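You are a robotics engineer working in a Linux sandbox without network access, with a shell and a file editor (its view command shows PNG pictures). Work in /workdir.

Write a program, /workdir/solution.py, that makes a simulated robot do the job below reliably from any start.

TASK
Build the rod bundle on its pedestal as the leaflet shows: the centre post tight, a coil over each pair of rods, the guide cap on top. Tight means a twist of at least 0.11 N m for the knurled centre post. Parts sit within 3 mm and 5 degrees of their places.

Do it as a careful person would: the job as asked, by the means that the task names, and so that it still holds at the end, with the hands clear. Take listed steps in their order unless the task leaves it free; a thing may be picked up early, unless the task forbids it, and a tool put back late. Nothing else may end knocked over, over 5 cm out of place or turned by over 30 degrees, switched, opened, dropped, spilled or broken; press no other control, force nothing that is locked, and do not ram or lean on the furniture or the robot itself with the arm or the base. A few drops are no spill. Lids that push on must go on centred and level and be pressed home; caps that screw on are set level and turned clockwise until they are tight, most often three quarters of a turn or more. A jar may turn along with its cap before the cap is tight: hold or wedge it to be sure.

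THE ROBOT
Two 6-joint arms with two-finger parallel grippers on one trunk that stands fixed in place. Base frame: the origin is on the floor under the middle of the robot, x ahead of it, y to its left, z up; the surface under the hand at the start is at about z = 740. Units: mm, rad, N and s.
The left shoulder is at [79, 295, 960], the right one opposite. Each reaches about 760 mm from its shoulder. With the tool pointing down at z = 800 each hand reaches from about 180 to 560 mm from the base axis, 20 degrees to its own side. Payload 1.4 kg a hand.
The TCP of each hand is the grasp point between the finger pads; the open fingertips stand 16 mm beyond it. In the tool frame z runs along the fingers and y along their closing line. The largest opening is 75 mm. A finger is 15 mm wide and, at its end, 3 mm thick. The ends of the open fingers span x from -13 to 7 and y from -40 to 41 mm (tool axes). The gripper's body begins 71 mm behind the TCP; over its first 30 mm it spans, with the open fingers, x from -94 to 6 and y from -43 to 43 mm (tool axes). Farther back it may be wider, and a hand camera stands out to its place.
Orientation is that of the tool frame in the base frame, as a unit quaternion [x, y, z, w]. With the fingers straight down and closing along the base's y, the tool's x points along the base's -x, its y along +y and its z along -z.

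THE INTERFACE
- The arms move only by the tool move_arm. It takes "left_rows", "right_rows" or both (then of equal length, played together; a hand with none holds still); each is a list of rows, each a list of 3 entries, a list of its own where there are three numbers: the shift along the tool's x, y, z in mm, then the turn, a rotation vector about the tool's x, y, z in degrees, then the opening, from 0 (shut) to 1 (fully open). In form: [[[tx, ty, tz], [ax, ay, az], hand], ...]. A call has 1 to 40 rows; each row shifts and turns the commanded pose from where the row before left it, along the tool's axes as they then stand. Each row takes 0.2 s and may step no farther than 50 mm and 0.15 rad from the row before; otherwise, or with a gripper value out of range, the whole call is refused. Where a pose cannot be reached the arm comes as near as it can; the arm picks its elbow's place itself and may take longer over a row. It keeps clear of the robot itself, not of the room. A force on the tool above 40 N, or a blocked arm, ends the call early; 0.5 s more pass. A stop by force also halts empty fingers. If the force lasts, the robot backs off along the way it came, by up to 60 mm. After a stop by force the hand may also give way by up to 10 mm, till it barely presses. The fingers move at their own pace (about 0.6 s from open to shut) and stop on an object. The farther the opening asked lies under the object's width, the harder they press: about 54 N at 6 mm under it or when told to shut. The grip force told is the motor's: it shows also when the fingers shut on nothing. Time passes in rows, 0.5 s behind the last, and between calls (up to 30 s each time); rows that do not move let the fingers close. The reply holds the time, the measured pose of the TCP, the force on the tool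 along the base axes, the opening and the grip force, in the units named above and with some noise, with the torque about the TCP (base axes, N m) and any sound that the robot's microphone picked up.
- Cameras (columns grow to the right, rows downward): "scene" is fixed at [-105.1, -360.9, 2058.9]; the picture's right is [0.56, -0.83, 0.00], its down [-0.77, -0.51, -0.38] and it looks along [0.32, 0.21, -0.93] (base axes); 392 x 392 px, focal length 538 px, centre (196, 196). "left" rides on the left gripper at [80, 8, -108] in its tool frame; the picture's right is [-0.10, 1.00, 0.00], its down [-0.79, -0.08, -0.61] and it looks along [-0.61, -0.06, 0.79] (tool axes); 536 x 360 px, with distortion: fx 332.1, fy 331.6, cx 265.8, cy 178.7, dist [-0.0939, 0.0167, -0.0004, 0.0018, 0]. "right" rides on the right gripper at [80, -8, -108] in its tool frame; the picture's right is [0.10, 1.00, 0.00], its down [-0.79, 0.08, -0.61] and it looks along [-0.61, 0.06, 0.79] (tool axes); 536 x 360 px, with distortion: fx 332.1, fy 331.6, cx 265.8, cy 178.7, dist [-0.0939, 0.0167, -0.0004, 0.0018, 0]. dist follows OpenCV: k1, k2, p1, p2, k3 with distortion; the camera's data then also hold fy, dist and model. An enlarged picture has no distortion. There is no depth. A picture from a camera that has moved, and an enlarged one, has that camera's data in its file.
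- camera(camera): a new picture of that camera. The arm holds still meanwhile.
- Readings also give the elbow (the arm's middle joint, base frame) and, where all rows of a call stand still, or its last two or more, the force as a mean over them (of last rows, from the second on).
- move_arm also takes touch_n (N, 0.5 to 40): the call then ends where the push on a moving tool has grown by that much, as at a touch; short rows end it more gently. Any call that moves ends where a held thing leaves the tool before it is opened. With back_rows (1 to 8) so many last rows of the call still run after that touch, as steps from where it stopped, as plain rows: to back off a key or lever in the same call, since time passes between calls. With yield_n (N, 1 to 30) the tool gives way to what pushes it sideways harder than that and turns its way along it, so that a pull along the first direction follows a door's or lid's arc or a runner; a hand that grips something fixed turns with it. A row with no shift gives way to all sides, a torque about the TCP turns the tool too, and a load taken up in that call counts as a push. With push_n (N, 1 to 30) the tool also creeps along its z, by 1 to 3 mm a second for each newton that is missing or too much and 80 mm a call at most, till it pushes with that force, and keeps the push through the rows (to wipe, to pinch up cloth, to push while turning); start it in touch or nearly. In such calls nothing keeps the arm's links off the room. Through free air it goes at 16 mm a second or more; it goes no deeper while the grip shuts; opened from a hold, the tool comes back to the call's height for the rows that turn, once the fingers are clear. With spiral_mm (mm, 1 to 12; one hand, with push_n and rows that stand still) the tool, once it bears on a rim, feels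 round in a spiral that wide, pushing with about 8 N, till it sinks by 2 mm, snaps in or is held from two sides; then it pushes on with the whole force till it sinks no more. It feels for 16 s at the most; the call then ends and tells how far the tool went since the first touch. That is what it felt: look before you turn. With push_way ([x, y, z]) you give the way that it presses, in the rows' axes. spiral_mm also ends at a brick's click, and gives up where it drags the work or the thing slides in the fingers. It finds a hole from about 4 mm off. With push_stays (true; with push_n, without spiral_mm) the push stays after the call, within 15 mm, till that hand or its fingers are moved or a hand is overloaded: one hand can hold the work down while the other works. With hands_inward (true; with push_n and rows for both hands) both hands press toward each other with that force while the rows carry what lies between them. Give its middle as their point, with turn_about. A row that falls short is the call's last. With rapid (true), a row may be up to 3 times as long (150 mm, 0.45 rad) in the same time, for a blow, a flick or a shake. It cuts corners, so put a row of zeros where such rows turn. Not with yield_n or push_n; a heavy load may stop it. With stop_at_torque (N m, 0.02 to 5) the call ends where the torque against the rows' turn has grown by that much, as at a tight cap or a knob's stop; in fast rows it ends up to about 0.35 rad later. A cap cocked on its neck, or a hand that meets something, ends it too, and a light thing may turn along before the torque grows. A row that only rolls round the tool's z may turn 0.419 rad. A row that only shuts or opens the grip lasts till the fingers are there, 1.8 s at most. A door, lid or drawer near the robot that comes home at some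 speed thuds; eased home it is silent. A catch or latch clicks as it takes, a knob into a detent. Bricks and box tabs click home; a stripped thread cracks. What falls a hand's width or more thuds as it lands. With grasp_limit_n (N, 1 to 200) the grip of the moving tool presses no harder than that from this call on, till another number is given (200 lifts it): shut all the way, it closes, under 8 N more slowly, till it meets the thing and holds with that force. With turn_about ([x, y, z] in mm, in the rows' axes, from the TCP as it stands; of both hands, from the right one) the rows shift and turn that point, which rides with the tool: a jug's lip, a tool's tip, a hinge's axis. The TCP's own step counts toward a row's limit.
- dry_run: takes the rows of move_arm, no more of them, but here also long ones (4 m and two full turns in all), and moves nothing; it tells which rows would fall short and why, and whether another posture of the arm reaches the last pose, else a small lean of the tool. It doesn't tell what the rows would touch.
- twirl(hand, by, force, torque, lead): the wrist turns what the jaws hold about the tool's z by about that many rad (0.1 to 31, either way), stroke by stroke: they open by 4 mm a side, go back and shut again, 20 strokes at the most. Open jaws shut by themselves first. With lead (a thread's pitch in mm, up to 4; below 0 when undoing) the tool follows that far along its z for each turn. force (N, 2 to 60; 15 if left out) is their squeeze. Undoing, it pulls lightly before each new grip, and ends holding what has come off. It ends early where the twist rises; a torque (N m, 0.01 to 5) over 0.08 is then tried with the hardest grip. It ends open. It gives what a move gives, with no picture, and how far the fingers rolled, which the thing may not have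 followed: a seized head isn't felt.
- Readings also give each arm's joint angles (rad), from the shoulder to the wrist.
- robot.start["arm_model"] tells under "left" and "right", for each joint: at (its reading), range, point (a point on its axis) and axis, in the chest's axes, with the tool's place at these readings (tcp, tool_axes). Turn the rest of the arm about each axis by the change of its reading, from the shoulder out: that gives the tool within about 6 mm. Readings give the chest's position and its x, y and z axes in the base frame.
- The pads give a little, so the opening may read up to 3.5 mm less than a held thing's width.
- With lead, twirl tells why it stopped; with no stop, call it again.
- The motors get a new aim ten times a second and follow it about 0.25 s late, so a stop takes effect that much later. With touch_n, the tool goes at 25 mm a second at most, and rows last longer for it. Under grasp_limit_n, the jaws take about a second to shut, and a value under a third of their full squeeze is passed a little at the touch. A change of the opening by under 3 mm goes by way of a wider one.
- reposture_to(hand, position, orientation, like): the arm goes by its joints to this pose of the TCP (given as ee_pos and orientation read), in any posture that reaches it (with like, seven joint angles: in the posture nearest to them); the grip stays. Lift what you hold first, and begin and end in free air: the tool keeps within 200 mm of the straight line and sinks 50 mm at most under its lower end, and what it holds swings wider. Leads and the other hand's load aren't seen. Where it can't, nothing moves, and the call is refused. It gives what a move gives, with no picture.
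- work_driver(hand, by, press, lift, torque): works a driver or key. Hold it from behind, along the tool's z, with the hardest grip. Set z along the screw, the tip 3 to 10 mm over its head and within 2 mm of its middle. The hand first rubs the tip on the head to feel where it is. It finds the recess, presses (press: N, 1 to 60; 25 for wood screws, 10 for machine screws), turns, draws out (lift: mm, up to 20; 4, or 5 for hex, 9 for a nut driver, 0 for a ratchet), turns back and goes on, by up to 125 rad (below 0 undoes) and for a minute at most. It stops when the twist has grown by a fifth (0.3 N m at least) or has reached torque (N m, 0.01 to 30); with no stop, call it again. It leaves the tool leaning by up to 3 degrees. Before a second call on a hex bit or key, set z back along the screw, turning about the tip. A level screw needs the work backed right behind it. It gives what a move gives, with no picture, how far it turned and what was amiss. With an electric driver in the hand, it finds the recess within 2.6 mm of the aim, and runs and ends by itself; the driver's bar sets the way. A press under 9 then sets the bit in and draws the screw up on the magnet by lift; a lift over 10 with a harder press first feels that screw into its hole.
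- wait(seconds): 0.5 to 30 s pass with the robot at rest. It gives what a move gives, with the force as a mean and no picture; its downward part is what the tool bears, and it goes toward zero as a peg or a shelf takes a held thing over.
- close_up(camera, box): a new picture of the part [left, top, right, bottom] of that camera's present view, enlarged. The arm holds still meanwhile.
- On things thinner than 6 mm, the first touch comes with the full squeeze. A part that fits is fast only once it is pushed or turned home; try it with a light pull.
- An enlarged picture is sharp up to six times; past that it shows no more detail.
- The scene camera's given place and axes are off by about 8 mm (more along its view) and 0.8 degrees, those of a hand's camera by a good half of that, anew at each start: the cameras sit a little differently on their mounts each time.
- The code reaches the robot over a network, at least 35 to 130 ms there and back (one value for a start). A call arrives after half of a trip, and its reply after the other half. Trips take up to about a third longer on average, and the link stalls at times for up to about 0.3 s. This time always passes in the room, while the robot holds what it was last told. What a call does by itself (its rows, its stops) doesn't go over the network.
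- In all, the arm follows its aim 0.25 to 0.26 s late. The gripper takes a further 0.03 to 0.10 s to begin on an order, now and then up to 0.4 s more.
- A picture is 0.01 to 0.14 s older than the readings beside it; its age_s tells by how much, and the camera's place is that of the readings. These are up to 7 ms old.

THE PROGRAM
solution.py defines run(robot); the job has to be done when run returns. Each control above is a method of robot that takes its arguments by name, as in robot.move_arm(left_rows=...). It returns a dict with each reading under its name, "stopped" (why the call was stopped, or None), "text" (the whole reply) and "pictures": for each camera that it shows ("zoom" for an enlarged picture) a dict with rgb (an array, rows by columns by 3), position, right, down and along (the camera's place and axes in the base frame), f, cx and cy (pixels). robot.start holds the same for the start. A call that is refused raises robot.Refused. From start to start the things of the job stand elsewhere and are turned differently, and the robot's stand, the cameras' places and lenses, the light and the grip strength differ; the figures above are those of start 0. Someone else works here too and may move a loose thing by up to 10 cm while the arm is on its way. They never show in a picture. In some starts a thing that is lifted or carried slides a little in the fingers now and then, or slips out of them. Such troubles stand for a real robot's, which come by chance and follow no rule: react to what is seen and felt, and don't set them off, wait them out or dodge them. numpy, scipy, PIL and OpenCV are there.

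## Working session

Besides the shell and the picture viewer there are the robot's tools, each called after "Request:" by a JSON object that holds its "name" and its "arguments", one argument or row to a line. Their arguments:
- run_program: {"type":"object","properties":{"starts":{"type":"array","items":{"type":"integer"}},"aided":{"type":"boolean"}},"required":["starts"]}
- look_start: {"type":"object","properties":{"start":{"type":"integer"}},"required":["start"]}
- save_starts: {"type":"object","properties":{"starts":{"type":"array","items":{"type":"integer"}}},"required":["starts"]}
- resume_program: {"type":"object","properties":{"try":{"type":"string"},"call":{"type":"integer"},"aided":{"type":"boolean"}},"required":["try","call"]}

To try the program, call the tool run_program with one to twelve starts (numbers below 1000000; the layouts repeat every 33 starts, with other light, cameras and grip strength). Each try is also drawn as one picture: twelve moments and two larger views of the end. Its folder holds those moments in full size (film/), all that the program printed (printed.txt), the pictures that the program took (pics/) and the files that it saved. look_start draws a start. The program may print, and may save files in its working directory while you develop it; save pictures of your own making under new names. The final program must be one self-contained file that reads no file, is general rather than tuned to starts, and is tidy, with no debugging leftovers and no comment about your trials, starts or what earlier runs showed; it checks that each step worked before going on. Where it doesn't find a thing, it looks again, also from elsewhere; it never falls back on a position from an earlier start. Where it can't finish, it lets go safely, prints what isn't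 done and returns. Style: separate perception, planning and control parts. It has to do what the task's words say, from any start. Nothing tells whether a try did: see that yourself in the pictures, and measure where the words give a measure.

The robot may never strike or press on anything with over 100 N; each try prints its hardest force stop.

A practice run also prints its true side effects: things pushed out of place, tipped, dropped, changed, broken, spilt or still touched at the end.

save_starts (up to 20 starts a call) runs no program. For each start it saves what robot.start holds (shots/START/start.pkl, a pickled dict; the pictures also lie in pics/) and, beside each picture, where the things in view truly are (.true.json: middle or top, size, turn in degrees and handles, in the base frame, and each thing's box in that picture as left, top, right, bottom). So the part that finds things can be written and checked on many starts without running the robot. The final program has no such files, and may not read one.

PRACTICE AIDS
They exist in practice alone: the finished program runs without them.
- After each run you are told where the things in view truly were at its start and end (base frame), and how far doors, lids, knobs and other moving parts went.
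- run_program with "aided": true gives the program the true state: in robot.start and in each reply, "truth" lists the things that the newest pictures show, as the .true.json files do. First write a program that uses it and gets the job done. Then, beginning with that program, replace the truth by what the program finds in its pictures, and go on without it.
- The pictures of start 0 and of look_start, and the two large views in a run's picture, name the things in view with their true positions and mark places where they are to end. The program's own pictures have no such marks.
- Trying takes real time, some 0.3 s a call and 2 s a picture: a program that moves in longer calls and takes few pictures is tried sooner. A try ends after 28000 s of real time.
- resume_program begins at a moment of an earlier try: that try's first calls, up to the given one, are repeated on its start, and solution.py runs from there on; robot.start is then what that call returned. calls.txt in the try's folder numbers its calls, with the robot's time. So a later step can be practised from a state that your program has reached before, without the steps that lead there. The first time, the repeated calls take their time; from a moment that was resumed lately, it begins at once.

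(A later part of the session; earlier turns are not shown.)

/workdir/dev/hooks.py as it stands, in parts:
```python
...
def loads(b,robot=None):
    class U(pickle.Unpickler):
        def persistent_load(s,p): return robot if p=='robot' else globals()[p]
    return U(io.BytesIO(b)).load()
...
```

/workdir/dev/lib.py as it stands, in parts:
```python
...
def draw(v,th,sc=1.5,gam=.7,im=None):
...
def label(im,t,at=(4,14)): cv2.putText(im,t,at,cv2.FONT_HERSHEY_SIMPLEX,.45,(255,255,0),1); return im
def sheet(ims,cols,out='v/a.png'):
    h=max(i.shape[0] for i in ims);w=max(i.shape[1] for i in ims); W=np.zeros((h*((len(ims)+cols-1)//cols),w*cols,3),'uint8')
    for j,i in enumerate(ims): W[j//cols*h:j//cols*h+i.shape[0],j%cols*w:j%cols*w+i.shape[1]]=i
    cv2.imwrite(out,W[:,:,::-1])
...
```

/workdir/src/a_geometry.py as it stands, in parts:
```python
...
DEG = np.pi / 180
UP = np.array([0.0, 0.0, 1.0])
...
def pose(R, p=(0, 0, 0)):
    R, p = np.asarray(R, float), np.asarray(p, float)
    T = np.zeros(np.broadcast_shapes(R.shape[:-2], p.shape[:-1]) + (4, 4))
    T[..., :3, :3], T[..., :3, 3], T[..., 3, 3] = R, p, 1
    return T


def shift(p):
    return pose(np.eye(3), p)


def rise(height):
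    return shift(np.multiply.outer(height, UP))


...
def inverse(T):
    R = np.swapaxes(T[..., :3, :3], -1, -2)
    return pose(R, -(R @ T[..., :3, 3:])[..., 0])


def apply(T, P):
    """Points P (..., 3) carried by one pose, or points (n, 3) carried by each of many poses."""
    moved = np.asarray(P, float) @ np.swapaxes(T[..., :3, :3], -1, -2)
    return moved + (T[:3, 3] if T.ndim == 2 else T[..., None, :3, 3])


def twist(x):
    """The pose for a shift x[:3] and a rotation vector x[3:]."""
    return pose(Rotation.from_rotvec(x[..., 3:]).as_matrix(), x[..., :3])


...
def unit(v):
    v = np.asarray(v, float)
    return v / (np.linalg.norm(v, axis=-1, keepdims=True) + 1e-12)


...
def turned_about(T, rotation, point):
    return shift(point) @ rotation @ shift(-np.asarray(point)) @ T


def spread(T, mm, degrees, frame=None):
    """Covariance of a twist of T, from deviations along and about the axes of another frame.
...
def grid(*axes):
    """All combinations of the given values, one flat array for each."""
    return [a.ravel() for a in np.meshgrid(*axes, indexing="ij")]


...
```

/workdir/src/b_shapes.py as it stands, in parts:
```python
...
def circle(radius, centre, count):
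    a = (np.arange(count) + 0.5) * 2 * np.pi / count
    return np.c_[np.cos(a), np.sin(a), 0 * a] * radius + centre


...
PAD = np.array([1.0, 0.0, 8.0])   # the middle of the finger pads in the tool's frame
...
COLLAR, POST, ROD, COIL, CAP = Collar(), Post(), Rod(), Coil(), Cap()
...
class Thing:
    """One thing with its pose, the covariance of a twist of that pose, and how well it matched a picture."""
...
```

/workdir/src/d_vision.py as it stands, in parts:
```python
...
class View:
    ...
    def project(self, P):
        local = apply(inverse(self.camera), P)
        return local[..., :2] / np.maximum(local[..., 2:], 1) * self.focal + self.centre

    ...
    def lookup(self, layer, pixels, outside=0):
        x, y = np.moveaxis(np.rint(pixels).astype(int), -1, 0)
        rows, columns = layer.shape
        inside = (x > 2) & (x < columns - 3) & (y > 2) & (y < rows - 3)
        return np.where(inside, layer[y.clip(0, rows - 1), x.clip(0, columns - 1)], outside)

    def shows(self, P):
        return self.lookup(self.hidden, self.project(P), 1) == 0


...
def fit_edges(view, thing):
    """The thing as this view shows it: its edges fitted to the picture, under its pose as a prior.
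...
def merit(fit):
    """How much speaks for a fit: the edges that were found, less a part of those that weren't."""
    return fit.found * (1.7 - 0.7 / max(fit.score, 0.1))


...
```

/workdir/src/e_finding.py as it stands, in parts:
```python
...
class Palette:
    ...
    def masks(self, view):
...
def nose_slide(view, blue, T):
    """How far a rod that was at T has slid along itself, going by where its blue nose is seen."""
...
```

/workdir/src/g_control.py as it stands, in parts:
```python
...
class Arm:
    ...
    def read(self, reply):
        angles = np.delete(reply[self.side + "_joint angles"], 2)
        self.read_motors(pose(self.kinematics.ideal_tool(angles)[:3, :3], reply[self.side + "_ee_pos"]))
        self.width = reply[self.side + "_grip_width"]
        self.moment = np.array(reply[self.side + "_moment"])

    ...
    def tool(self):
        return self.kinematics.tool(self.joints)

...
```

```bash
cd /workdir && cat > dev/q31.py <<'E'
exec(open('/workdir/dev/lib.py').read())
C=loads(open('v/carries.pkl','rb').read())
ims=[]
for run,c in C:
    for j,x in enumerate(c[:30]):
        if (run[-3:],x['n']) in [('107',217),('107',219),('107',221),('107',223),('107',235),('t63',212),('111',210),('111',212),('111',231),('111',233),('111',237),('111',240)]:
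            v=x['v']; T=x['tool']@x['prev'].pose
            heights=np.arange(92.5,135); facing=unit(apply(inverse(T),v.eye)*(1,1,0))
            radii=np.interp(heights,(ROD.TAPER,ROD.LENGTH),(ROD.RADIUS,ROD.TIP))
            P=apply(T,np.outer(radii,facing)+np.outer(heights,UP))
            print(run[-3:],x['n'],''.join('B' if b else '.' if s else 'h' for b,s in zip(v.lookup(x['blue'],v.project(P)),v.shows(P))))
            im=draw(v,None,1.); cs,_=cv2.findContours(np.uint8(x['blue']>0),cv2.RETR_LIST,cv2.CHAIN_APPROX_NONE); cv2.drawContours(im,cs,-1,(255,255,0),1)
            for p in v.project(P)[[7,27]]: cv2.circle(im,tuple(int(a) for a in p),2,(255,0,0),-1)
            ims.append(label(im,f"{run[-3:]} {x['n']}"))
sheet(ims,3)
E
python dev/q31.py; grep -n "class Palette" -B22 -A50 src/e_finding.py | head -120
```

```text
t63 212 ......BBBBBBBBBBB.BB....BB..........hhhhhhh
107 217 ......BBBBBBBBBBBBBBBBBBBBB................
107 219 ..........BBBBBBBBBBBBBBBBBBBB.............
107 221 ............BBBBBBBBBBBBBBBBBB.............
107 223 ..............BBBBBBBBBBBBBBBBB............
107 235 ............BBBBBBBBBBBBBBBBBB.............
111 210 hhhhhhhhhhhhhhhhhhhhhhhhhhhhhhhhhhhhhhhhhhh
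111 212 hhhhhhhhhhhhhhhhhhhhhhhhhhhhhhhhhhhhhhhhhhh
111 231 hhhhhhhhhhhhhhhhhhhhhhhhhhhhhhhhhhhhhhhhhhh
111 233 hhhhhhhhhhhhhhhhhhhhhhhhhhhhhhhhhhhhhhhhhhh
111 237 hhhhhhhhhhhhhhhhhhhhhhhhhhhhhhhhhhhhhhhhhhh
111 240 hhhhhhhhhhhhhhhhhhhhhhhhhhhhhhhhhhhhhhhhhhh
1-
2-
3-# =====================================================================================
4-# Perception: finding the things, and where the hands truly are
5-# =====================================================================================
6-def colour_features(image):
7-    """Red and blue against green, and brightness, all as logarithms."""
8-    logs = np.log(image + 2)
9-    return logs[..., 0] - logs[..., 1], logs[..., 2] - logs[..., 1], logs.mean(-1)
10-
11-
12:class Palette:
13-    """Tells colours apart relative to the green table, as each camera has a cast of its own."""
14-
15-    def __init__(self, views):
16-        red, blue, light = colour_features(np.vstack([view.image for view in views]))
17-        green = (red > -0.5) & (red < -0.12) & (blue > -0.3) & (blue < 0) & (light > 3.5)
18-        self.red, self.blue, self.light = (np.median(feature[green]) for feature in (red, blue, light))
19-
20-    def masks(self, view):
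21-        red, blue, light = colour_features(view.image)
22-        red, blue = red - self.red, blue - self.blue
23-        table = (np.hypot(red, blue) < 0.09) & (view.hidden == 0)
24-        light = light - (np.percentile(light[table], 70) if table.mean() > 0.03 else self.light)
25-        copper = (red > 0.47) & (blue < -0.1)
26-        cream = (red > 0.17) & (red < 0.4) & (blue > -0.16) & (blue < 0.03) & (light > -0.25)
27-        near_copper = cv2.dilate(np.uint8(copper), np.ones((5, 5), np.uint8)) > 0
28-        masks = {"table": table, "copper": copper, "cream": cream, "blue": blue > 0.7, "bluish": blue > 0.38,
29-                 "brass": (red > 0.15) & (blue < -0.16) & ~near_copper,
30-                 "white": (red > 0.12) & (blue > 0.04) & (blue < 0.25) & (light > -0.4),
31-                 "black": (red > 0.08) & (blue > 0.03) & (blue < 0.36) & (light < -0.55)}
32-        return {name: mask & (view.hidden == 0) for name, mask in masks.items()}
33-
34-
35-def blob_places(view, mask, shape):
36-    """Middles of the patches of a mask that have about the size of this shape."""
37-    mask = cv2.morphologyEx(np.uint8(mask), cv2.MORPH_CLOSE, np.ones((3, 3), np.uint8))
38-    mask = cv2.morphologyEx(mask, cv2.MORPH_OPEN, np.ones((3, 3), np.uint8))
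39-    _, _, stats, centres = cv2.connectedComponentsWithStats(mask)
40-    stand = shape.standing(shape.postures[0], TABLE_Z)
41-    places = []
42-    for area, centre in zip(stats[1:, cv2.CC_STAT_AREA], centres[1:]):
43-        place = view.at_height(centre, apply(stand, shape.middle)[2])
44-        if area > 12 and distance(place, view.eye) < 750:
45-            expected = view.silhouette(Thing(shape, shift(place * (1, 1, 0)) @ stand).pieces()).sum()
46-            if 0.2 * expected < area < 3.5 * expected:
47-                places.append(place)
48-    return places
49-
50-
51-def outline_guesses(view, mask, shape, place, stands):
52-    """Poses over the origin, each moved to where its outline covers the mask best near a place.
53-
54-    Gives those poses, how much they cover, and what share of their outline that is."""
55-    likely = np.where(view.hidden, 0, np.where(mask, 1, -0.7))
56-    patch, likely = view.patch(likely, place, 2.2 * shape.size, 110)
57-    guesses = []
58-    for stand in stands:
59-        height = apply(stand, shape.middle)[2]
60-        middle = patch.at_height((55, 55), height)
61-        outline = patch.silhouette(Thing(shape, shift(middle * (1, 1, 0)) @ stand).pieces())
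62-        cover = cv2.matchTemplate(likely, np.float32(outline[20:90, 20:90]), cv2.TM_CCORR)
```

View /workdir/v/a.png

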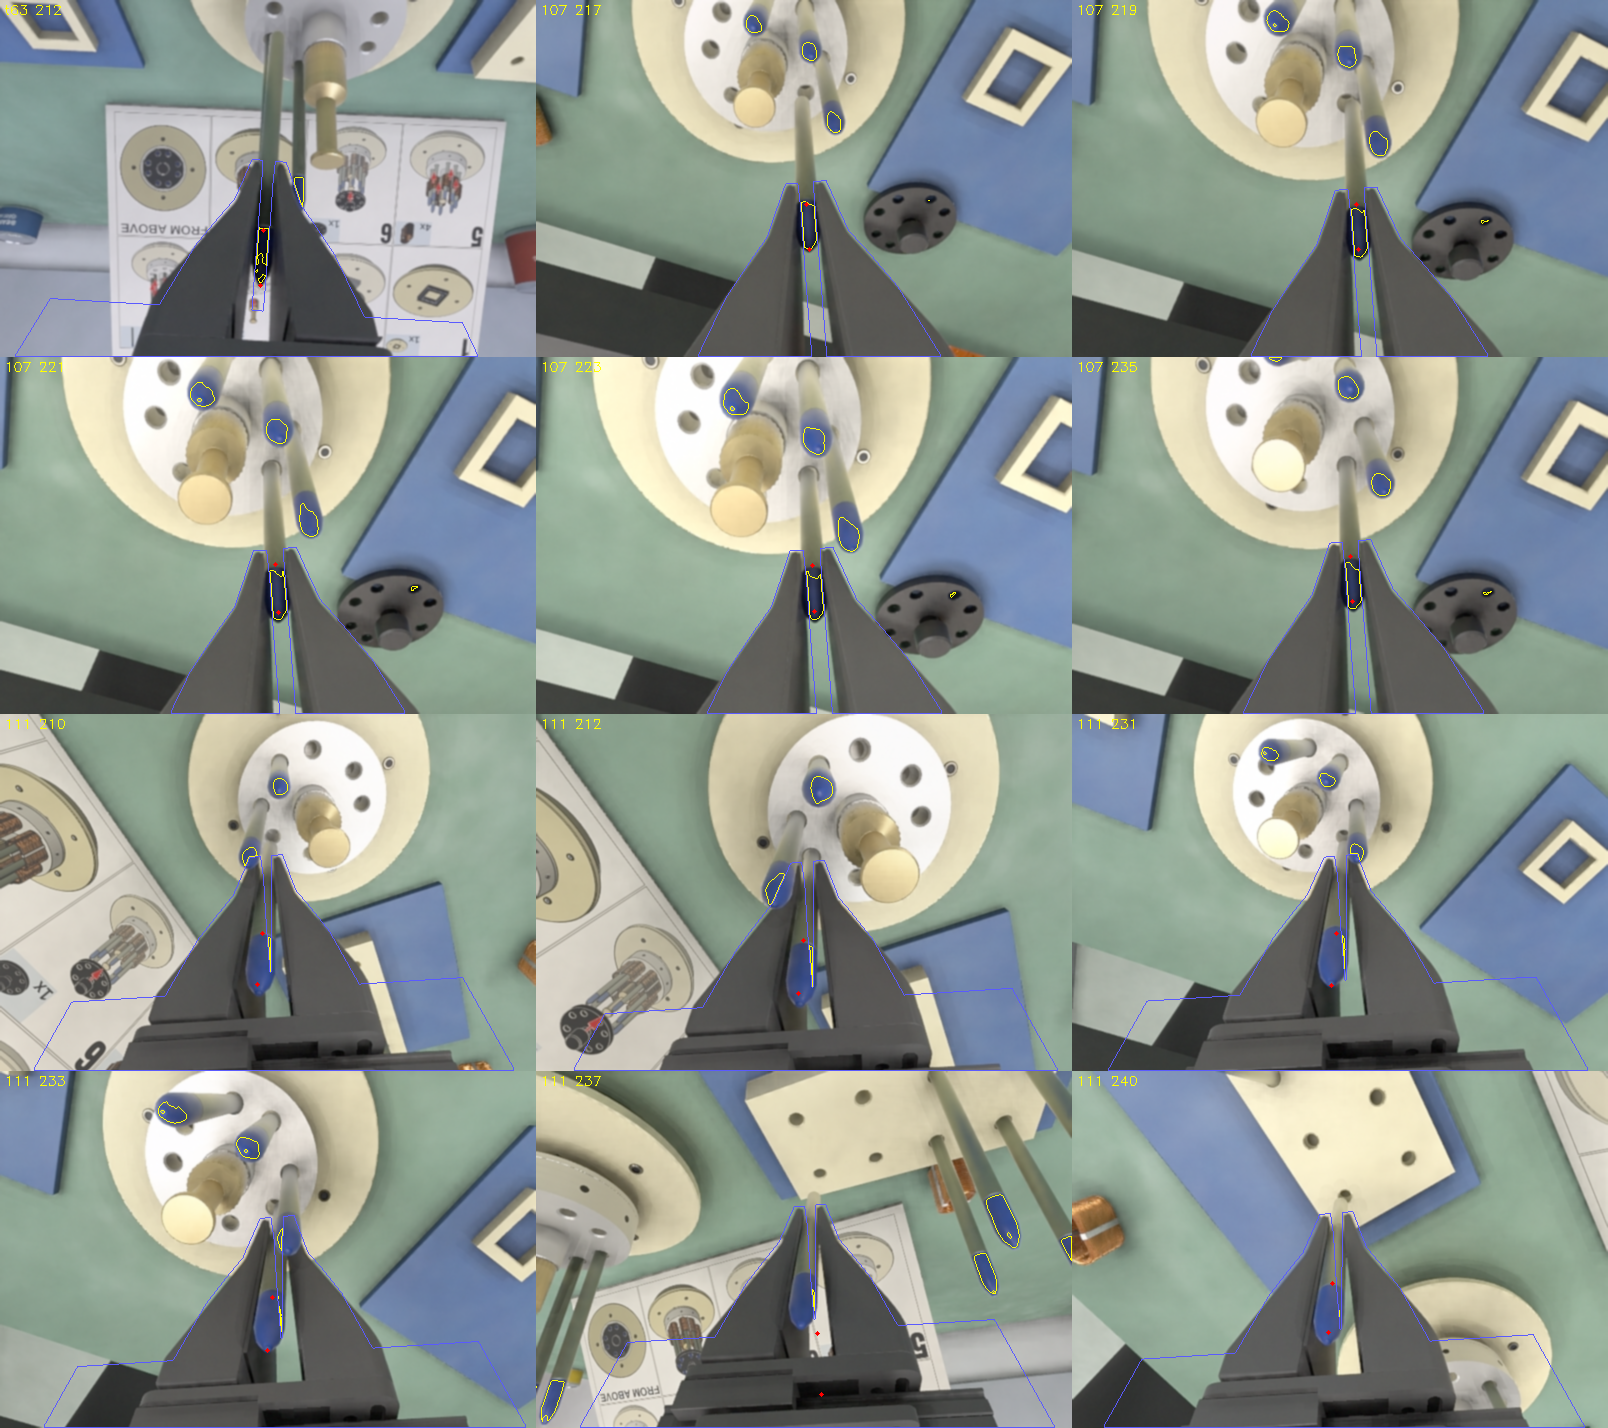

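```bash
cd /workdir && grep -v " tip: \|arrived\| see: \|confirm" runs/040_start111/printed.txt | cut -c1-150 | sed -n '/checkpoint 1[4-9]/,$p' | head -150; grep -h "grasp: .* rod" runs/03*/printed.txt runs/04*/printed.txt | awk '{print $10,$12}' | sort | uniq -c | sort -k2,2n -k3,3n
```

```text
checkpoint 154
[157 278s] rack: rack [459.5 205.2 756.5] tilt 0.1 sc 1.00/73
[157 278s] grasp: left cost 5.9 w 7/31 pitch 20 h 88 rod [437.3 148.3 809.5] tilt 0.0 sc 0.00/0
[159 291s] above: rod [436.9 148.1 809.5] tilt 0.3 sc 0.89/58 [-0.3 -0.5  0.  -0.3 -0.1 -0. ]
[166 298s] closed: 6.40 [ 0.6 -0.3  0.   0.2  0.1 -0.3]
[168 300s] place: rod [458.4 -21.4 785.7] 8 3.94
[170 305s] held: rod [461.7 -24.3 894.6] tilt 1.6 sc 0.98/59 [ 0.5  0.1  0.2  0.2 -1.3 -0.5]
[171 307s] peck: [-1.1 -0.3 -7. ] [ 5.6 -3.9  1.7]
[172 307s] held: rod [458.4 -22.8 857.5] tilt 0.6 sc 0.93/42 [ 0.1  0.   0.   0.  -0.1 -0. ]
[172 307s] foot: [-1.   1.6  0. ] [ 0.2 -0.9 -7.5]
[173 308s] sink: [-0.3 -0.9  6.2] 8.00 [ 0.5  0.2 -0.5]
checkpoint 177
[177 313s] grasp: left cost 5.6 w 7/31 pitch 20 h 88 rod [481.3 148.1 809.5] tilt 0.0 sc 0.00/0
[179 325s] above: rod [480.2 147.7 809.3] tilt 0.2 sc 0.85/56 [-1.  -0.3 -0.1  0.2 -0.1  0. ]
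[186 332s] closed: 6.90 [ 0.4  1.3 -0.8 -0.1  0.2  0. ]
[188 335s] place: rod [439.4 -39.6 785.5] 8 3.73
[190 342s] held: rod [443.6 -38.4 891.9] tilt 2.1 sc 0.95/57 [ 0.7 -0.1  0.1  0.1 -1.5 -0.1]
[191 344s] peck: [ 0.2 -0.1 -9.2] [-2.3  1.7 -1.5]
[192 344s] held: rod [441.1 -38.7 855.4] tilt 0.6 sc 0.95/38 [ 0.4  0.  -0.1 -0.1 -0.4  0.1]
[192 344s] foot: [-1.4  1.2  0. ] [ 0.8 -0.2 -9.4]
[193 345s] sink: [ 1.  -1.1  6.1] 8.00 [ 7.5 -7.3  1.7]
checkpoint 197
[197 349s] grasp: left cost 7.0 w 7/31 pitch -10 h 52 rod [437.5 186.3 809.5] tilt 0.0 sc 0.00/0
[199 361s] above: rod [438.  185.1 809.6] tilt 0.1 sc 0.88/52 [ 0.7 -1.1  0.   0.  -0.1 -0. ]
[205 368s] closed: 6.60 [-0.2  0.5  0.9  0.1  0.   0.1]
[207 370s] place: rod [458.8  -1.9 785.8] 0 4.71
[210 381s] held: rod [457.8  -4.5 890.9] tilt 1.7 sc 0.92/11 [-0.7 -0.  -0.2  0.1 -1.2  0.1]
[211 383s] peck: [  0.5   3.  -10. ] [-4.7  1.4  0.5]
[212 383s] held: rod [459.2   0.8 854.4] tilt 0.5 sc 0.00/0 [-0.  0.  0. -0. -0. -0.]
[212 383s] foot: [-1.2 -1.7  0. ] [-0.2  0.5 -9.6]
[213 384s] sink: [0.7 0.3 0.7] 0.00 [ 3.  -1.4  3.6]
checkpoint 217
[217 388s] grasp: left cost 8.6 w 7/31 pitch -10 h 52 rod [481.5 186.1 809.5] tilt 0.0 sc 0.00/0
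[220 403s] above: rod [481.9 183.7 809.7] tilt 1.4 sc 0.75/46 [ 1.  -1.1  0.2  1.3 -0.5 -0. ]
[227 410s] closed: 6.80 [-0.  -0.6  1.6  0.1  0.2  0. ]
[229 413s] place: rod [419.9 -39.3 785.6] 0 6.36
[231 419s] held: rod [421.4 -41.2 891.5] tilt 0.8 sc 0.00/0 [ 0.  0.  0.  0. -0.  0.]
[232 421s] peck: [ 0.4 -2.  -0.7] [ 0.  -0.4  5.4]
[233 421s] held: rod [417.6 -46.4 862.9] tilt 32.3 sc 0.77/24 [ 0.3 -0.4 -0.2  2.  32.2  2. ]
[233 421s] foot: None [24.8 11.9  7.9]
[233 421s] miss: [24.8 11.9  0. ] 1.60 False False
Setback: the rod can't be fitted as it is held
[235 424s] place: rod [437.3 148.3 749.5] 0 1.29
[237 434s] held: rod [434.3 150.7 845.2] tilt 34.6 sc 0.96/22 [ -0.1   0.4   0.6  -1.3 -34.4   2.2]
[238 435s] place: rod [437.3 148.3 749.5] 0 2.54
[240 440s] held: rod [437.5 148.5 848.8] tilt 0.4 sc 1.00/21 [ 0.1  0.  -0.1 -0.  -0.  -0. ]
[241 442s] peck: [ -2.9   0.1 -11.3] [-3.1  2.9  0.3]
[242 442s] held: rod [438.  144.3 814.5] tilt 0.5 sc 0.00/0 [ 0.  0. -0. -0.  0. -0.]
[242 442s] foot: [1.2 1.6 0. ] [ -0.7  -0.7 -10.8]
[243 443s] sink: [-1.7 -0.1 -0.9] 0.00 [ 1.4 -0.5  4.8]
[246 447s] grasp: left cost 8.8 w 7/31 pitch 20 h 88 rod [437.4 148.2 809.5] tilt 0.1 sc 0.00/0
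[249 460s] above: rod [436.5 147.5 809.2] tilt 0.5 sc 0.88/63 [ 0.4  0.9 -0.3  0.1  0.5 -0. ]
[256 467s] closed: 6.50 [ 0.8  0.8  2.   0.1 -0.  -0. ]
[258 469s] place: rod [419.9 -39.3 785.6] 8 8.09
[260 475s] held: rod [421.7 -38.6 892.7] tilt 2.0 sc 0.98/57 [-0.   0.1  0.   0.1 -1.7 -0.2]
[261 477s] peck: [ 1.2 -3.9  0.2] [-5.3  6.3  1.5]
[262 477s] held: rod [422.6 -39.8 864.4] tilt 0.3 sc 0.93/55 [ 0.1  0.1 -0.1  0.   0.  -0.1]
[262 477s] foot: [-1.8 -0.8  0. ] [ 2.9 -1.3  0.2]
[263 478s] more: [ 3.6 -1.9  0.4] [ 2.2 -2.3  6.5]
[264 478s] held: rod [423.  -40.1 864.8] tilt 0.5 sc 0.97/56 [-0.  -0.   0.1 -0.  -0.1  0. ]
[264 478s] miss: [ 2.4 -0.8 -0. ] 0.03 False False
[265 481s] peck: [ 0.8  0.5 -7.7] [ 3.8 -3.2  1.1]
[266 481s] held: rod [419.9 -38.3 857.5] tilt 0.4 sc 0.81/35 [ 0.8  0.3 -1.7 -0.1 -0.6  0.4]
[266 481s] foot: [-1.8  1.2  0. ] [ 0.5  1.  -7.6]
[267 482s] sink: [1.  0.5 9.4] 8.00 [ 3.9 -3.8  0.7]
checkpoint 271
[271 485s] grasp: left cost 5.8 w 7/31 pitch 20 h 88 rod [437.6 224.3 809.6] tilt 0.0 sc 0.00/0
[273 497s] above: rod [437.6 224.4 809.6] tilt 0.6 sc 0.88/57 [ 0.5 -0.3 -0.  -0.4 -0.4 -0. ]
[278 503s] closed: 6.50 [ 0.7 -0.8 -0.1  0.1 -0.  -0. ]
[280 505s] place: rod [440.5  17.1 786. ] 8 3.79
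[282 510s] held: rod [443.1  15.3 892.5] tilt 2.3 sc 0.93/55 [ 0.1  0.   0.3 -0.2 -1.4  0.5]
[283 512s] peck: [-1.1  1.2 -1.2] [ 5.7 -5.3  8. ]
[284 512s] held: rod [440.7  18.2 864.2] tilt 0.7 sc 0.84/51 [ 0.1  0.1 -0.1  0.  -0.  -0.1]
[284 512s] foot: [-0.9  2.4  0. ] [-0.   1.4 -0.4]
[284 512s] miss: [-0.9  2.4  0. ] -0.12 True False
[285 514s] peck: [ 0.7  0.2 -8.2] [-2.   2.8  0.3]
[286 514s] held: rod [442.3  16.5 856.1] tilt 1.0 sc 0.88/38 [ 0.   0.1  0.   0.  -0.  -0.1]
[286 514s] foot: [-0.6  2.1  0. ] [ 1.5 -0.5 -8.8]
[287 516s] sink: [ 1.1 -0.5  9.2] 8.00 [ 2.7 -1.8  1.7]
checkpoint 293
[293 523s] grasp: left cost 5.7 w 7/31 pitch 20 h 88 rod [437.7 262.3 809.6] tilt 0.0 sc 0.00/0
[295 530s] above: rod [435.1 260.9 809.2] tilt 1.4 sc 0.87/62 [-1.1 -1.1 -0.3  0.3 -1.4  0. ]
[300 536s] closed: 6.40 [ 0.6  0.   0.9 -0.3 -0.1  0.1]
[302 538s] place: rod [401.7 -20.3 785.8] 8 4.08
[304 544s] held: rod [403.6 -20.3 891.2] tilt 1.5 sc 0.90/52 [-1.1 -0.  -0.5  0.1 -1.1 -0.1]
[305 546s] peck: [ 1.4 -2.2  0.3] [ 5.2 -4.6  7. ]
[306 546s] held: rod [403.7 -23.1 865.5] tilt 0.6 sc 0.77/44 [-0.   0.   0.1 -0.1  0.3  0.3]
[306 546s] foot: [-0.2  2.3  0. ] [ 2.8 -1.5  0.5]
[307 547s] more: [ 2.7 -1.3 -0.2] [ 4.5 -3.1  9.5]
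[308 547s] held: rod [403.8 -23.2 864.8] tilt 0.6 sc 0.81/46 [ 0.  -0.   0.  -0.   0.2  0.1]
[308 547s] miss: [ 2.7 -1.4  0. ] 0.33 False False
[309 549s] peck: [ 0.3  1.2 -4.4] [-0.9  1.   1. ]
[310 549s] held: rod [402.2 -21.5 860.3] tilt 1.0 sc 0.95/42 [-0.   0.  -0.  -0.  -0.1  0.1]
[310 549s] foot: [-0.8  2.   0. ] [ 0.5  0.5 -4.8]
[311 550s] more: [ -0.    0.7 -12.3] [ 0.  -0.2  2. ]
[312 550s] held: rod [402.1 -21.6 852.5] tilt 1.2 sc 0.95/36 [-0.1 -0.   0.1 -0.  -0.1  0.1]
[313 551s] sink: [0.7 0.5 8.1] 8.00 [-0.9  2.  -0.2]
checkpoint 317
[317 556s] grasp: left cost 6.7 w 7/31 pitch 20 h 76 rod [481.6 224.1 809.5] tilt 0.0 sc 0.00/0
[319 562s] above: rod [481.9 223.9 809.5] tilt 0.4 sc 0.86/55 [ 0.7 -0.6 -0.  -0.3 -0.3 -0. ]
[325 568s] closed: 6.30 [ 0.7 -0.3  0.7  0.3  0.  -0.1]
[327 571s] place: rod [421.   17.5 786.1] 8 5.48
[329 577s] held: rod [421.3  16.4 891.7] tilt 1.1 sc 0.87/47 [ 0.8  0.1  0.2 -0.1 -0.2  0.1]
[330 580s] peck: [-1.1  0.9 -9.1] [-0.7 -0.3  1.7]
[331 580s] held: rod [420.1  18.3 855.4] tilt 1.0 sc 0.89/32 [ 0.1 -0.  -0.1 -0.1 -0.1  0.2]
[331 580s] foot: [-1.8  0.9  0. ] [-0.8  0.9 -9.1]
[332 581s] sink: [ 0.   0.2 10.1] 8.00 [ 1.7 -0.6  1.3]
checkpoint 336
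[336 585s] grasp: left cost 8.0 w 7/31 pitch 10 h 100 rod [481.7 262.1 809.6] tilt 0.0 sc 0.00/0
[339 591s] above: rod [480.3 260.6 809.3] tilt 0.8 sc 0.81/54 [-0.6 -1.2 -0.3  0.3 -0.8 -0. ]
[344 596s] closed: 6.80 [ 1.6 -0.3  1.5 -0.1  0.4 -0.1]
[346 599s] place: rod [402.   -0.8 785.9] 8 6.87
[348 605s] held: rod [404.2  -0.9 893.8] tilt 1.4 sc 0.90/54 [-0.3  0.1 -0.3 -0.1 -1.   0.1]
[349 607s] peck: [ 0.4  0.4 -9.9] [ 4.4 -4.6  1.4]
[350 607s] held: rod [402.6  -1.4 854.6] tilt 0.5 sc 0.86/37 [ 0.1  0.1 -0.2 -0.  -0.1 -0. ]
[350 607s] foot: [-1.5  1.3  0. ] [  0.9   0.3 -10. ]
[351 609s] sink: [0.9 0.3 8.5] 8.00 [ 3.3 -2.9  0.9]
checkpoint 355
[358 625s] inspect: coil [280.  215.  758.9] tilt 0.4 sc 0.97/67
[358 625s] grasp: right cost 8.8 w 20/44 pitch 30 h 7 coil [280.  215.  758.9] tilt 0.4 sc 0.97/68
[360 630s] above: coil [276.  215.2 758.3] tilt 0.3 sc 0.88/43 [ 3.7  1.5 -0.6  0.4 -0.5  0.8]
[367 638s] closed: 18.90 [ 0.9  1.2 -0.5 -0.1  0.1 -0.3]
[369 641s] place: coil [458.7 -11.4 823. ] 56 7.22
[371 648s] held: coil [459.6 -12.8 946.3] tilt 1.1 sc 0.93/38 [ 0.1 -0.1 -0.  -0.2 -1.1 -0.3]
[372 650s] peck: [ 2.3 -1.6 -4.3] [-2.8 -1.7 -1.8]
[373 651s] more: [ 3.6 -0.3 -4.1] [1.9 1.4 0.9]
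[374 651s] held: coil [461.5 -11.3 919. ] tilt 1.1 sc 0.93/38 [ 0.   0.   0.1  0.2 -0.3 -0.1]
[374 651s] miss: [ 2.2  1.  -0. ] -0.31 False False
[375 654s] peck: [-0.4 -1.5 -8.1] [ 6.4  2.8 -0.1]
[376 655s] sink: [ 0.2 -1.4 73.9] 74.00 [9.4 3.8 1.1]
[377 656s] sink: [ 1.9 -0.8 61.1] 56.00 [1.3 0.1 0.6]
checkpoint 384
[387 675s] inspect: coil [348.1 367.7 758.3] tilt 0.4 sc 0.98/59
[387 675s] grasp: left cost 10.0 w 39/63 pitch 30 h 7 coil [348.1 367.7 758.3] tilt 0.4 sc 0.98/76
[389 680s] above: coil [349.2 367.8 756.4] tilt 1.0 sc 0.89/68 [ 0.3 -1.  -1.8 -0.6 -0.8  0.4]
[393 684s] closed: 38.20 [ 0.5 -1.3  0.7  0.3 -0.2 -0. ]
[395 687s] place: coil [430.1 -39.6 823. ] 72 8.66
[397 695s] held: coil [431.9 -38.9 945.4] tilt 1.1 sc 0.98/55 [-0.8 -0.1 -0.3 -0.1  0.4  0.4]
[398 698s] peck: [ -0.1   3.4 -10. ] [ 4.4 -3.9  0.5]
[399 699s] sink: [ 1.9  1.9 76.6] 72.00 [ 2.8 -1.5  1.4]
checkpoint 405
[408 720s] inspect: coil [530.2 236.2 762.7] tilt 15.9 sc 0.96/73
[408 720s] grasp: left cost 9.6 w 20/44 pitch 30 h 7 coil [530.2 236.2 762.7] tilt 15.9 sc 0.96/46
[410 724s] above: coil [530.7 235.9 762.1] tilt 16.7 sc 0.95/57 [-0.2 -0.7 -0.5  1.  -0.9 -0.3]
[417 731s] closed: 19.00 [-1.2  0.3 -2.2 -0.   0.1 -0.3]
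[419 733s] place: coil [430.4  17.1 823. ] 48 7.23
[421 738s] held: coil [427.5  15.1 946.3] tilt 1.3 sc 1.00/39 [ 1.2  0.2 -0.1  0.3 -1.  -0.2]
[422 740s] peck: [ 5.3  2.8 -1.3] [-4.8  4.3 -0.1]
[423 740s] held: coil [435.5  20.2 921. ] tilt 1.0 sc 0.98/43 [ 0.   0.  -0.  -0.1 -0.2 -0. ]
[423 740s] miss: [ 6.3  3.5 -0. ] -0.31 False False
      2 -10 52
      1 0 64
      1 0 100
      1 10 88
      8 10 100
      1 20 76
      4 20 82
      6 20 88
     17 20 100
      1 30 64
      1 30 76
     13 30 82
      1 30 100
     12 40 64
      2 40 100
      1 50 52
     11 50 64
      1 64 44
      1 130 8
```

```bash
cd /workdir && grep -n "def spread" -A14 src/a_geometry.py; cat > dev/q32.py <<'E'
exec(open('/workdir/dev/lib.py').read())
C=loads(open('v/carries.pkl','rb').read())
old=fit_held
def new(view, masks, tool, held):
    T = tool @ held.pose
    loose = spread(T, (2, 0.5, 2), (1, 4, 3), tool @ shift(PAD))
    slid = nose_slide(view, masks["blue"], T) if held.shape is ROD else 0.0
    near = held.cov + loose / 50 + spread(T, (0, 0, min(abs(slid), 3)), 0, T)
    best = max((fit_edges(view, Thing(held.shape, T @ rise(slide), near)) for slide in {0.0, slid / 2, slid}), key=merit)
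    T = best.pose if slid else T
    slides = (0,) if held.shape is ROD else range(-15, 16, 5)
    for enough, gain, slides, swings in ((0.93, 6, (0,), (0,)), (0.7, 15, slides, range(-30, 31, 6))):
        if best.score < enough:
            pads, axis = apply(tool, PAD), np.r_[0, 0, 0, tool[:3, 1]]
            starts = [turned_about(T @ rise(float(slide)), twist(axis * swing * DEG), pads)
                      for slide, swing in zip(*grid(slides, swings))]
            fit = max((fit_edges(view, Thing(held.shape, start, loose)) for start in starts), key=merit)
            fit = fit_edges(view, Thing(held.shape, fit.pose, loose))
            if merit(fit) > merit(best) + gain and fit.found > best.found + gain / 2:
                best = fit
    return replace(best, pose=inverse(tool) @ best.pose)
if __name__=='__main__':
  for name,f in (('old',old),('new',new)):
    for run,c in C:
        if '107' in run and c[0]['n']==217:
            h=c[0]['prev']; out=[]
            for x in c[:16]:
                h=f(x['v'],{'blue':x['blue']},x['tool'],h); L=replace(h,pose=x['tool']@h.pose); out.append(f"{(L.middle-x['true'])[2]:.1f}/{L.tilt/DEG:.0f}:{x['tilt']}")
            print(name,*out)
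    for s in (-8,-4,4,8,15):
        e=[]
        for run,c in C:
            if '111' in run and c[0]['n'] in (210,231): continue
            for x in c[:2]:
                h=replace(x['fit'],pose=inverse(x['tool'])@x['fit'].pose@rise(float(s)))
                h=f(x['v'],{'blue':x['blue']},x['tool'],h); e.append(apply(inverse(x['fit'].pose),(x['tool']@h.pose)[:3,3]))
        e=np.array(e); print(name,s,len(e),'z',np.percentile(abs(e[:,2]),[50,90,97,100]),'xy',np.percentile(np.hypot(e[:,0],e[:,1]),[50,90,97,100]))
E
time python dev/q32.py; cat runs/03[0-3]*/printed.txt runs/038*/printed.txt runs/040_start1{02,11}/printed.txt | grep -A1 " held: " | grep " see: " | awk '{for(i=1;i<=NF;i++) if($i=="sc"){split($(i+1),a,"/"); if(a[1]<0.65) print $1,$4,$(i+1)}}' | tr '\n' ';'
```

```text
87:def spread(T, mm, degrees, frame=None):
88-    """Covariance of a twist of T, from deviations along and about the axes of another frame.
89-
90-    Without a frame, these are the world's axes at T's origin."""
91-    between = inverse(T) @ (shift(T[:3, 3]) if frame is None else frame)
92-    R = between[:3, :3]
93-    A = np.block([[R, np.cross(between[:3, 3], R.T).T], [np.zeros((3, 3)), R]])
94-    A = A * np.r_[np.ones(3) * mm, np.ones(3) * degrees * DEG]
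95-    return A @ A.T
96-
97-
98-def grid(*axes):
99-    """All combinations of the given values, one flat array for each."""
100-    return [a.ravel() for a in np.meshgrid(*axes, indexing="ij")]
101-
old -0.5/0:1 -0.7/2:2 2.0/2:1 6.3/5:1 7.5/1:6 5.1/1:6 3.7/4:6 2.3/4:6 5.5/1:6 7.5/3:6 10.2/3:6 9.6/3:6 8.5/3:6 7.1/4:7 6.2/2:7 7.6/4:7
old -8 142 z [ 0.81  8.05  8.18 10.05] xy [ 0.37  4.4   7.15 10.78]
old -4 142 z [0.69 4.03 4.15 4.53] xy [ 0.4   4.03  5.68 21.58]
old 4 142 z [0.69 4.   4.08 6.35] xy [ 0.72  3.84  5.7  10.08]
old 8 142 z [0.82 7.98 8.05 9.49] xy [ 0.6   5.38  6.53 10.13]
old 15 142 z [ 0.88 14.94 15.06 15.39] xy [ 0.51  4.66 10.59 11.92]
new -0.5/0:1 -1.5/1:2 -1.4/0:1 -1.6/0:1 -0.1/5:6 -2.4/5:6 -1.6/5:6 -2.4/5:6 -2.0/5:6 -1.6/5:6 -1.5/5:6 -1.6/5:6 -2.0/5:6 -2.8/5:7 -1.8/6:7 -1.5/6:7
new -8 142 z [ 0.21  8.05  8.18 10.05] xy [ 0.16  1.86  7.15 10.78]
new -4 142 z [0.47 4.03 4.15 4.53] xy [ 0.21  3.08  5.22 11.03]
new 4 142 z [0.28 4.   4.08 6.2 ] xy [ 0.18  2.66  5.52 10.08]
new 8 142 z [0.6  8.01 8.59 9.49] xy [ 0.17  5.11  6.53 10.13]
new 15 142 z [ 5.15 14.96 15.23 16.56] xy [ 0.2   3.52 10.59 11.92]
[334 collar 0.00/0;[369 collar 0.00/0;[411 collar 0.00/0;[431 collar 0.00/0;[242 collar 0.00/0;[339 collar 0.00/0;[362 collar 0.00/0;[383 collar 0.00/0;[406 collar 0.00/0;[422 collar 0.00/0;[446 collar 0.00/0;[395 collar 0.00/0;[414 collar 0.00/0;[464 collar 0.00/0;[499 collar 0.00/0;[501 collar 0.00/0;[503 collar 0.00/0;[505 collar 0.00/0;[507 collar 0.00/0;[509 collar 0.00/0;[511 collar 0.00/0;[513 collar 0.00/0;[515 collar 0.00/0;[555 collar 0.00/0;[105 pedestal 0.58/22;[377 collar 0.00/0;[396 collar 0.00/0;[437 collar 0.00/0;[459 collar 0.00/0;[325 collar 0.00/0;[393 collar 0.00/0;[414 collar 0.00/0;[448 collar 0.00/0;[454 collar 0.00/0;[500 collar 0.00/0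;[188 collar 0.00/0;[253 collar 0.23/28;[373 collar 0.00/0;[412 collar 0.00/0;[452 collar 0.00/0;[366 collar 0.00/0;[411 collar 0.00/0;[454 collar 0.00/0;[340 collar 0.00/0;[363 collar 0.00/0;[398 collar 0.00/0;[418 collar 0.00/0;[487 collar 0.00/0;[371 collar 0.00/0;[374 collar 0.00/0;[397 collar 0.00/0;[421 collar 0.00/0;[423 collar 0.00/0;[459 collar 0.00/0;[493 collar 0.00/0;
real	1m57.978s
user	1m55.197s
sys	0m1.850s
```

```bash
cd /workdir && ls && wc -l src/*.py && cat dev/q32.py && cat final.sh build.sh
```

```text
build.sh
dev
final.sh
final_v1.py
mont.py
pics
runs
shots
solution.py
src
src_old1
src_old10
src_old2
src_old3
src_old4
src_old5
src_old6
src_old7
src_old8
src_old9
start0
tab.py
v
   105 src/a_geometry.py
   427 src/b_shapes.py
   128 src/c_robot.py
   169 src/d_vision.py
   441 src/e_finding.py
   713 src/f_planning.py
   194 src/g_control.py
   656 src/h_job.py
  2833 total
exec(open('/workdir/dev/lib.py').read())
C=loads(open('v/carries.pkl','rb').read())
old=fit_held
def new(view, masks, tool, held):
    T = tool @ held.pose
    loose = spread(T, (2, 0.5, 2), (1, 4, 3), tool @ shift(PAD))
    slid = nose_slide(view, masks["blue"], T) if held.shape is ROD else 0.0
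    near = held.cov + loose / 50 + spread(T, (0, 0, min(abs(slid), 3)), 0, T)
    best = max((fit_edges(view, Thing(held.shape, T @ rise(slide), near)) for slide in {0.0, slid / 2, slid}), key=merit)
    T = best.pose if slid else T
    slides = (0,) if held.shape is ROD else range(-15, 16, 5)
    for enough, gain, slides, swings in ((0.93, 6, (0,), (0,)), (0.7, 15, slides, range(-30, 31, 6))):
        if best.score < enough:
            pads, axis = apply(tool, PAD), np.r_[0, 0, 0, tool[:3, 1]]
            starts = [turned_about(T @ rise(float(slide)), twist(axis * swing * DEG), pads)
                      for slide, swing in zip(*grid(slides, swings))]
            fit = max((fit_edges(view, Thing(held.shape, start, loose)) for start in starts), key=merit)
            fit = fit_edges(view, Thing(held.shape, fit.pose, loose))
            if merit(fit) > merit(best) + gain and fit.found > best.found + gain / 2:
                best = fit
    return replace(best, pose=inverse(tool) @ best.pose)
if __name__=='__main__':
  for name,f in (('old',old),('new',new)):
    for run,c in C:
        if '107' in run and c[0]['n']==217:
            h=c[0]['prev']; out=[]
            for x in c[:16]:
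                h=f(x['v'],{'blue':x['blue']},x['tool'],h); L=replace(h,pose=x['tool']@h.pose); out.append(f"{(L.middle-x['true'])[2]:.1f}/{L.tilt/DEG:.0f}:{x['tilt']}")
            print(name,*out)
    for s in (-8,-4,4,8,15):
        e=[]
        for run,c in C:
            if '111' in run and c[0]['n'] in (210,231): continue
            for x in c[:2]:
                h=replace(x['fit'],pose=inverse(x['tool'])@x['fit'].pose@rise(float(s)))
                h=f(x['v'],{'blue':x['blue']},x['tool'],h); e.append(apply(inverse(x['fit'].pose),(x['tool']@h.pose)[:3,3]))
        e=np.array(e); print(name,s,len(e),'z',np.percentile(abs(e[:,2]),[50,90,97,100]),'xy',np.percentile(np.hypot(e[:,0],e[:,1]),[50,90,97,100]))
#!/bin/bash
cd /workdir
cat src/*.py | grep -v '^ *note(' > solution.py
python -c "compile(open('solution.py').read(),'s','exec')"; wc -l solution.py; grep -n "note\b\|remember" solution.py
#!/bin/bash
# build.sh [dev main]
cd /workdir
if [ -z "$1" ]; then cat src/*.py > solution.py; else cat src/*.py dev/hooks.py "$@" > solution.py; fi
python -c "compile(open('solution.py').read(),'s','exec')"; wc -l solution.py
```

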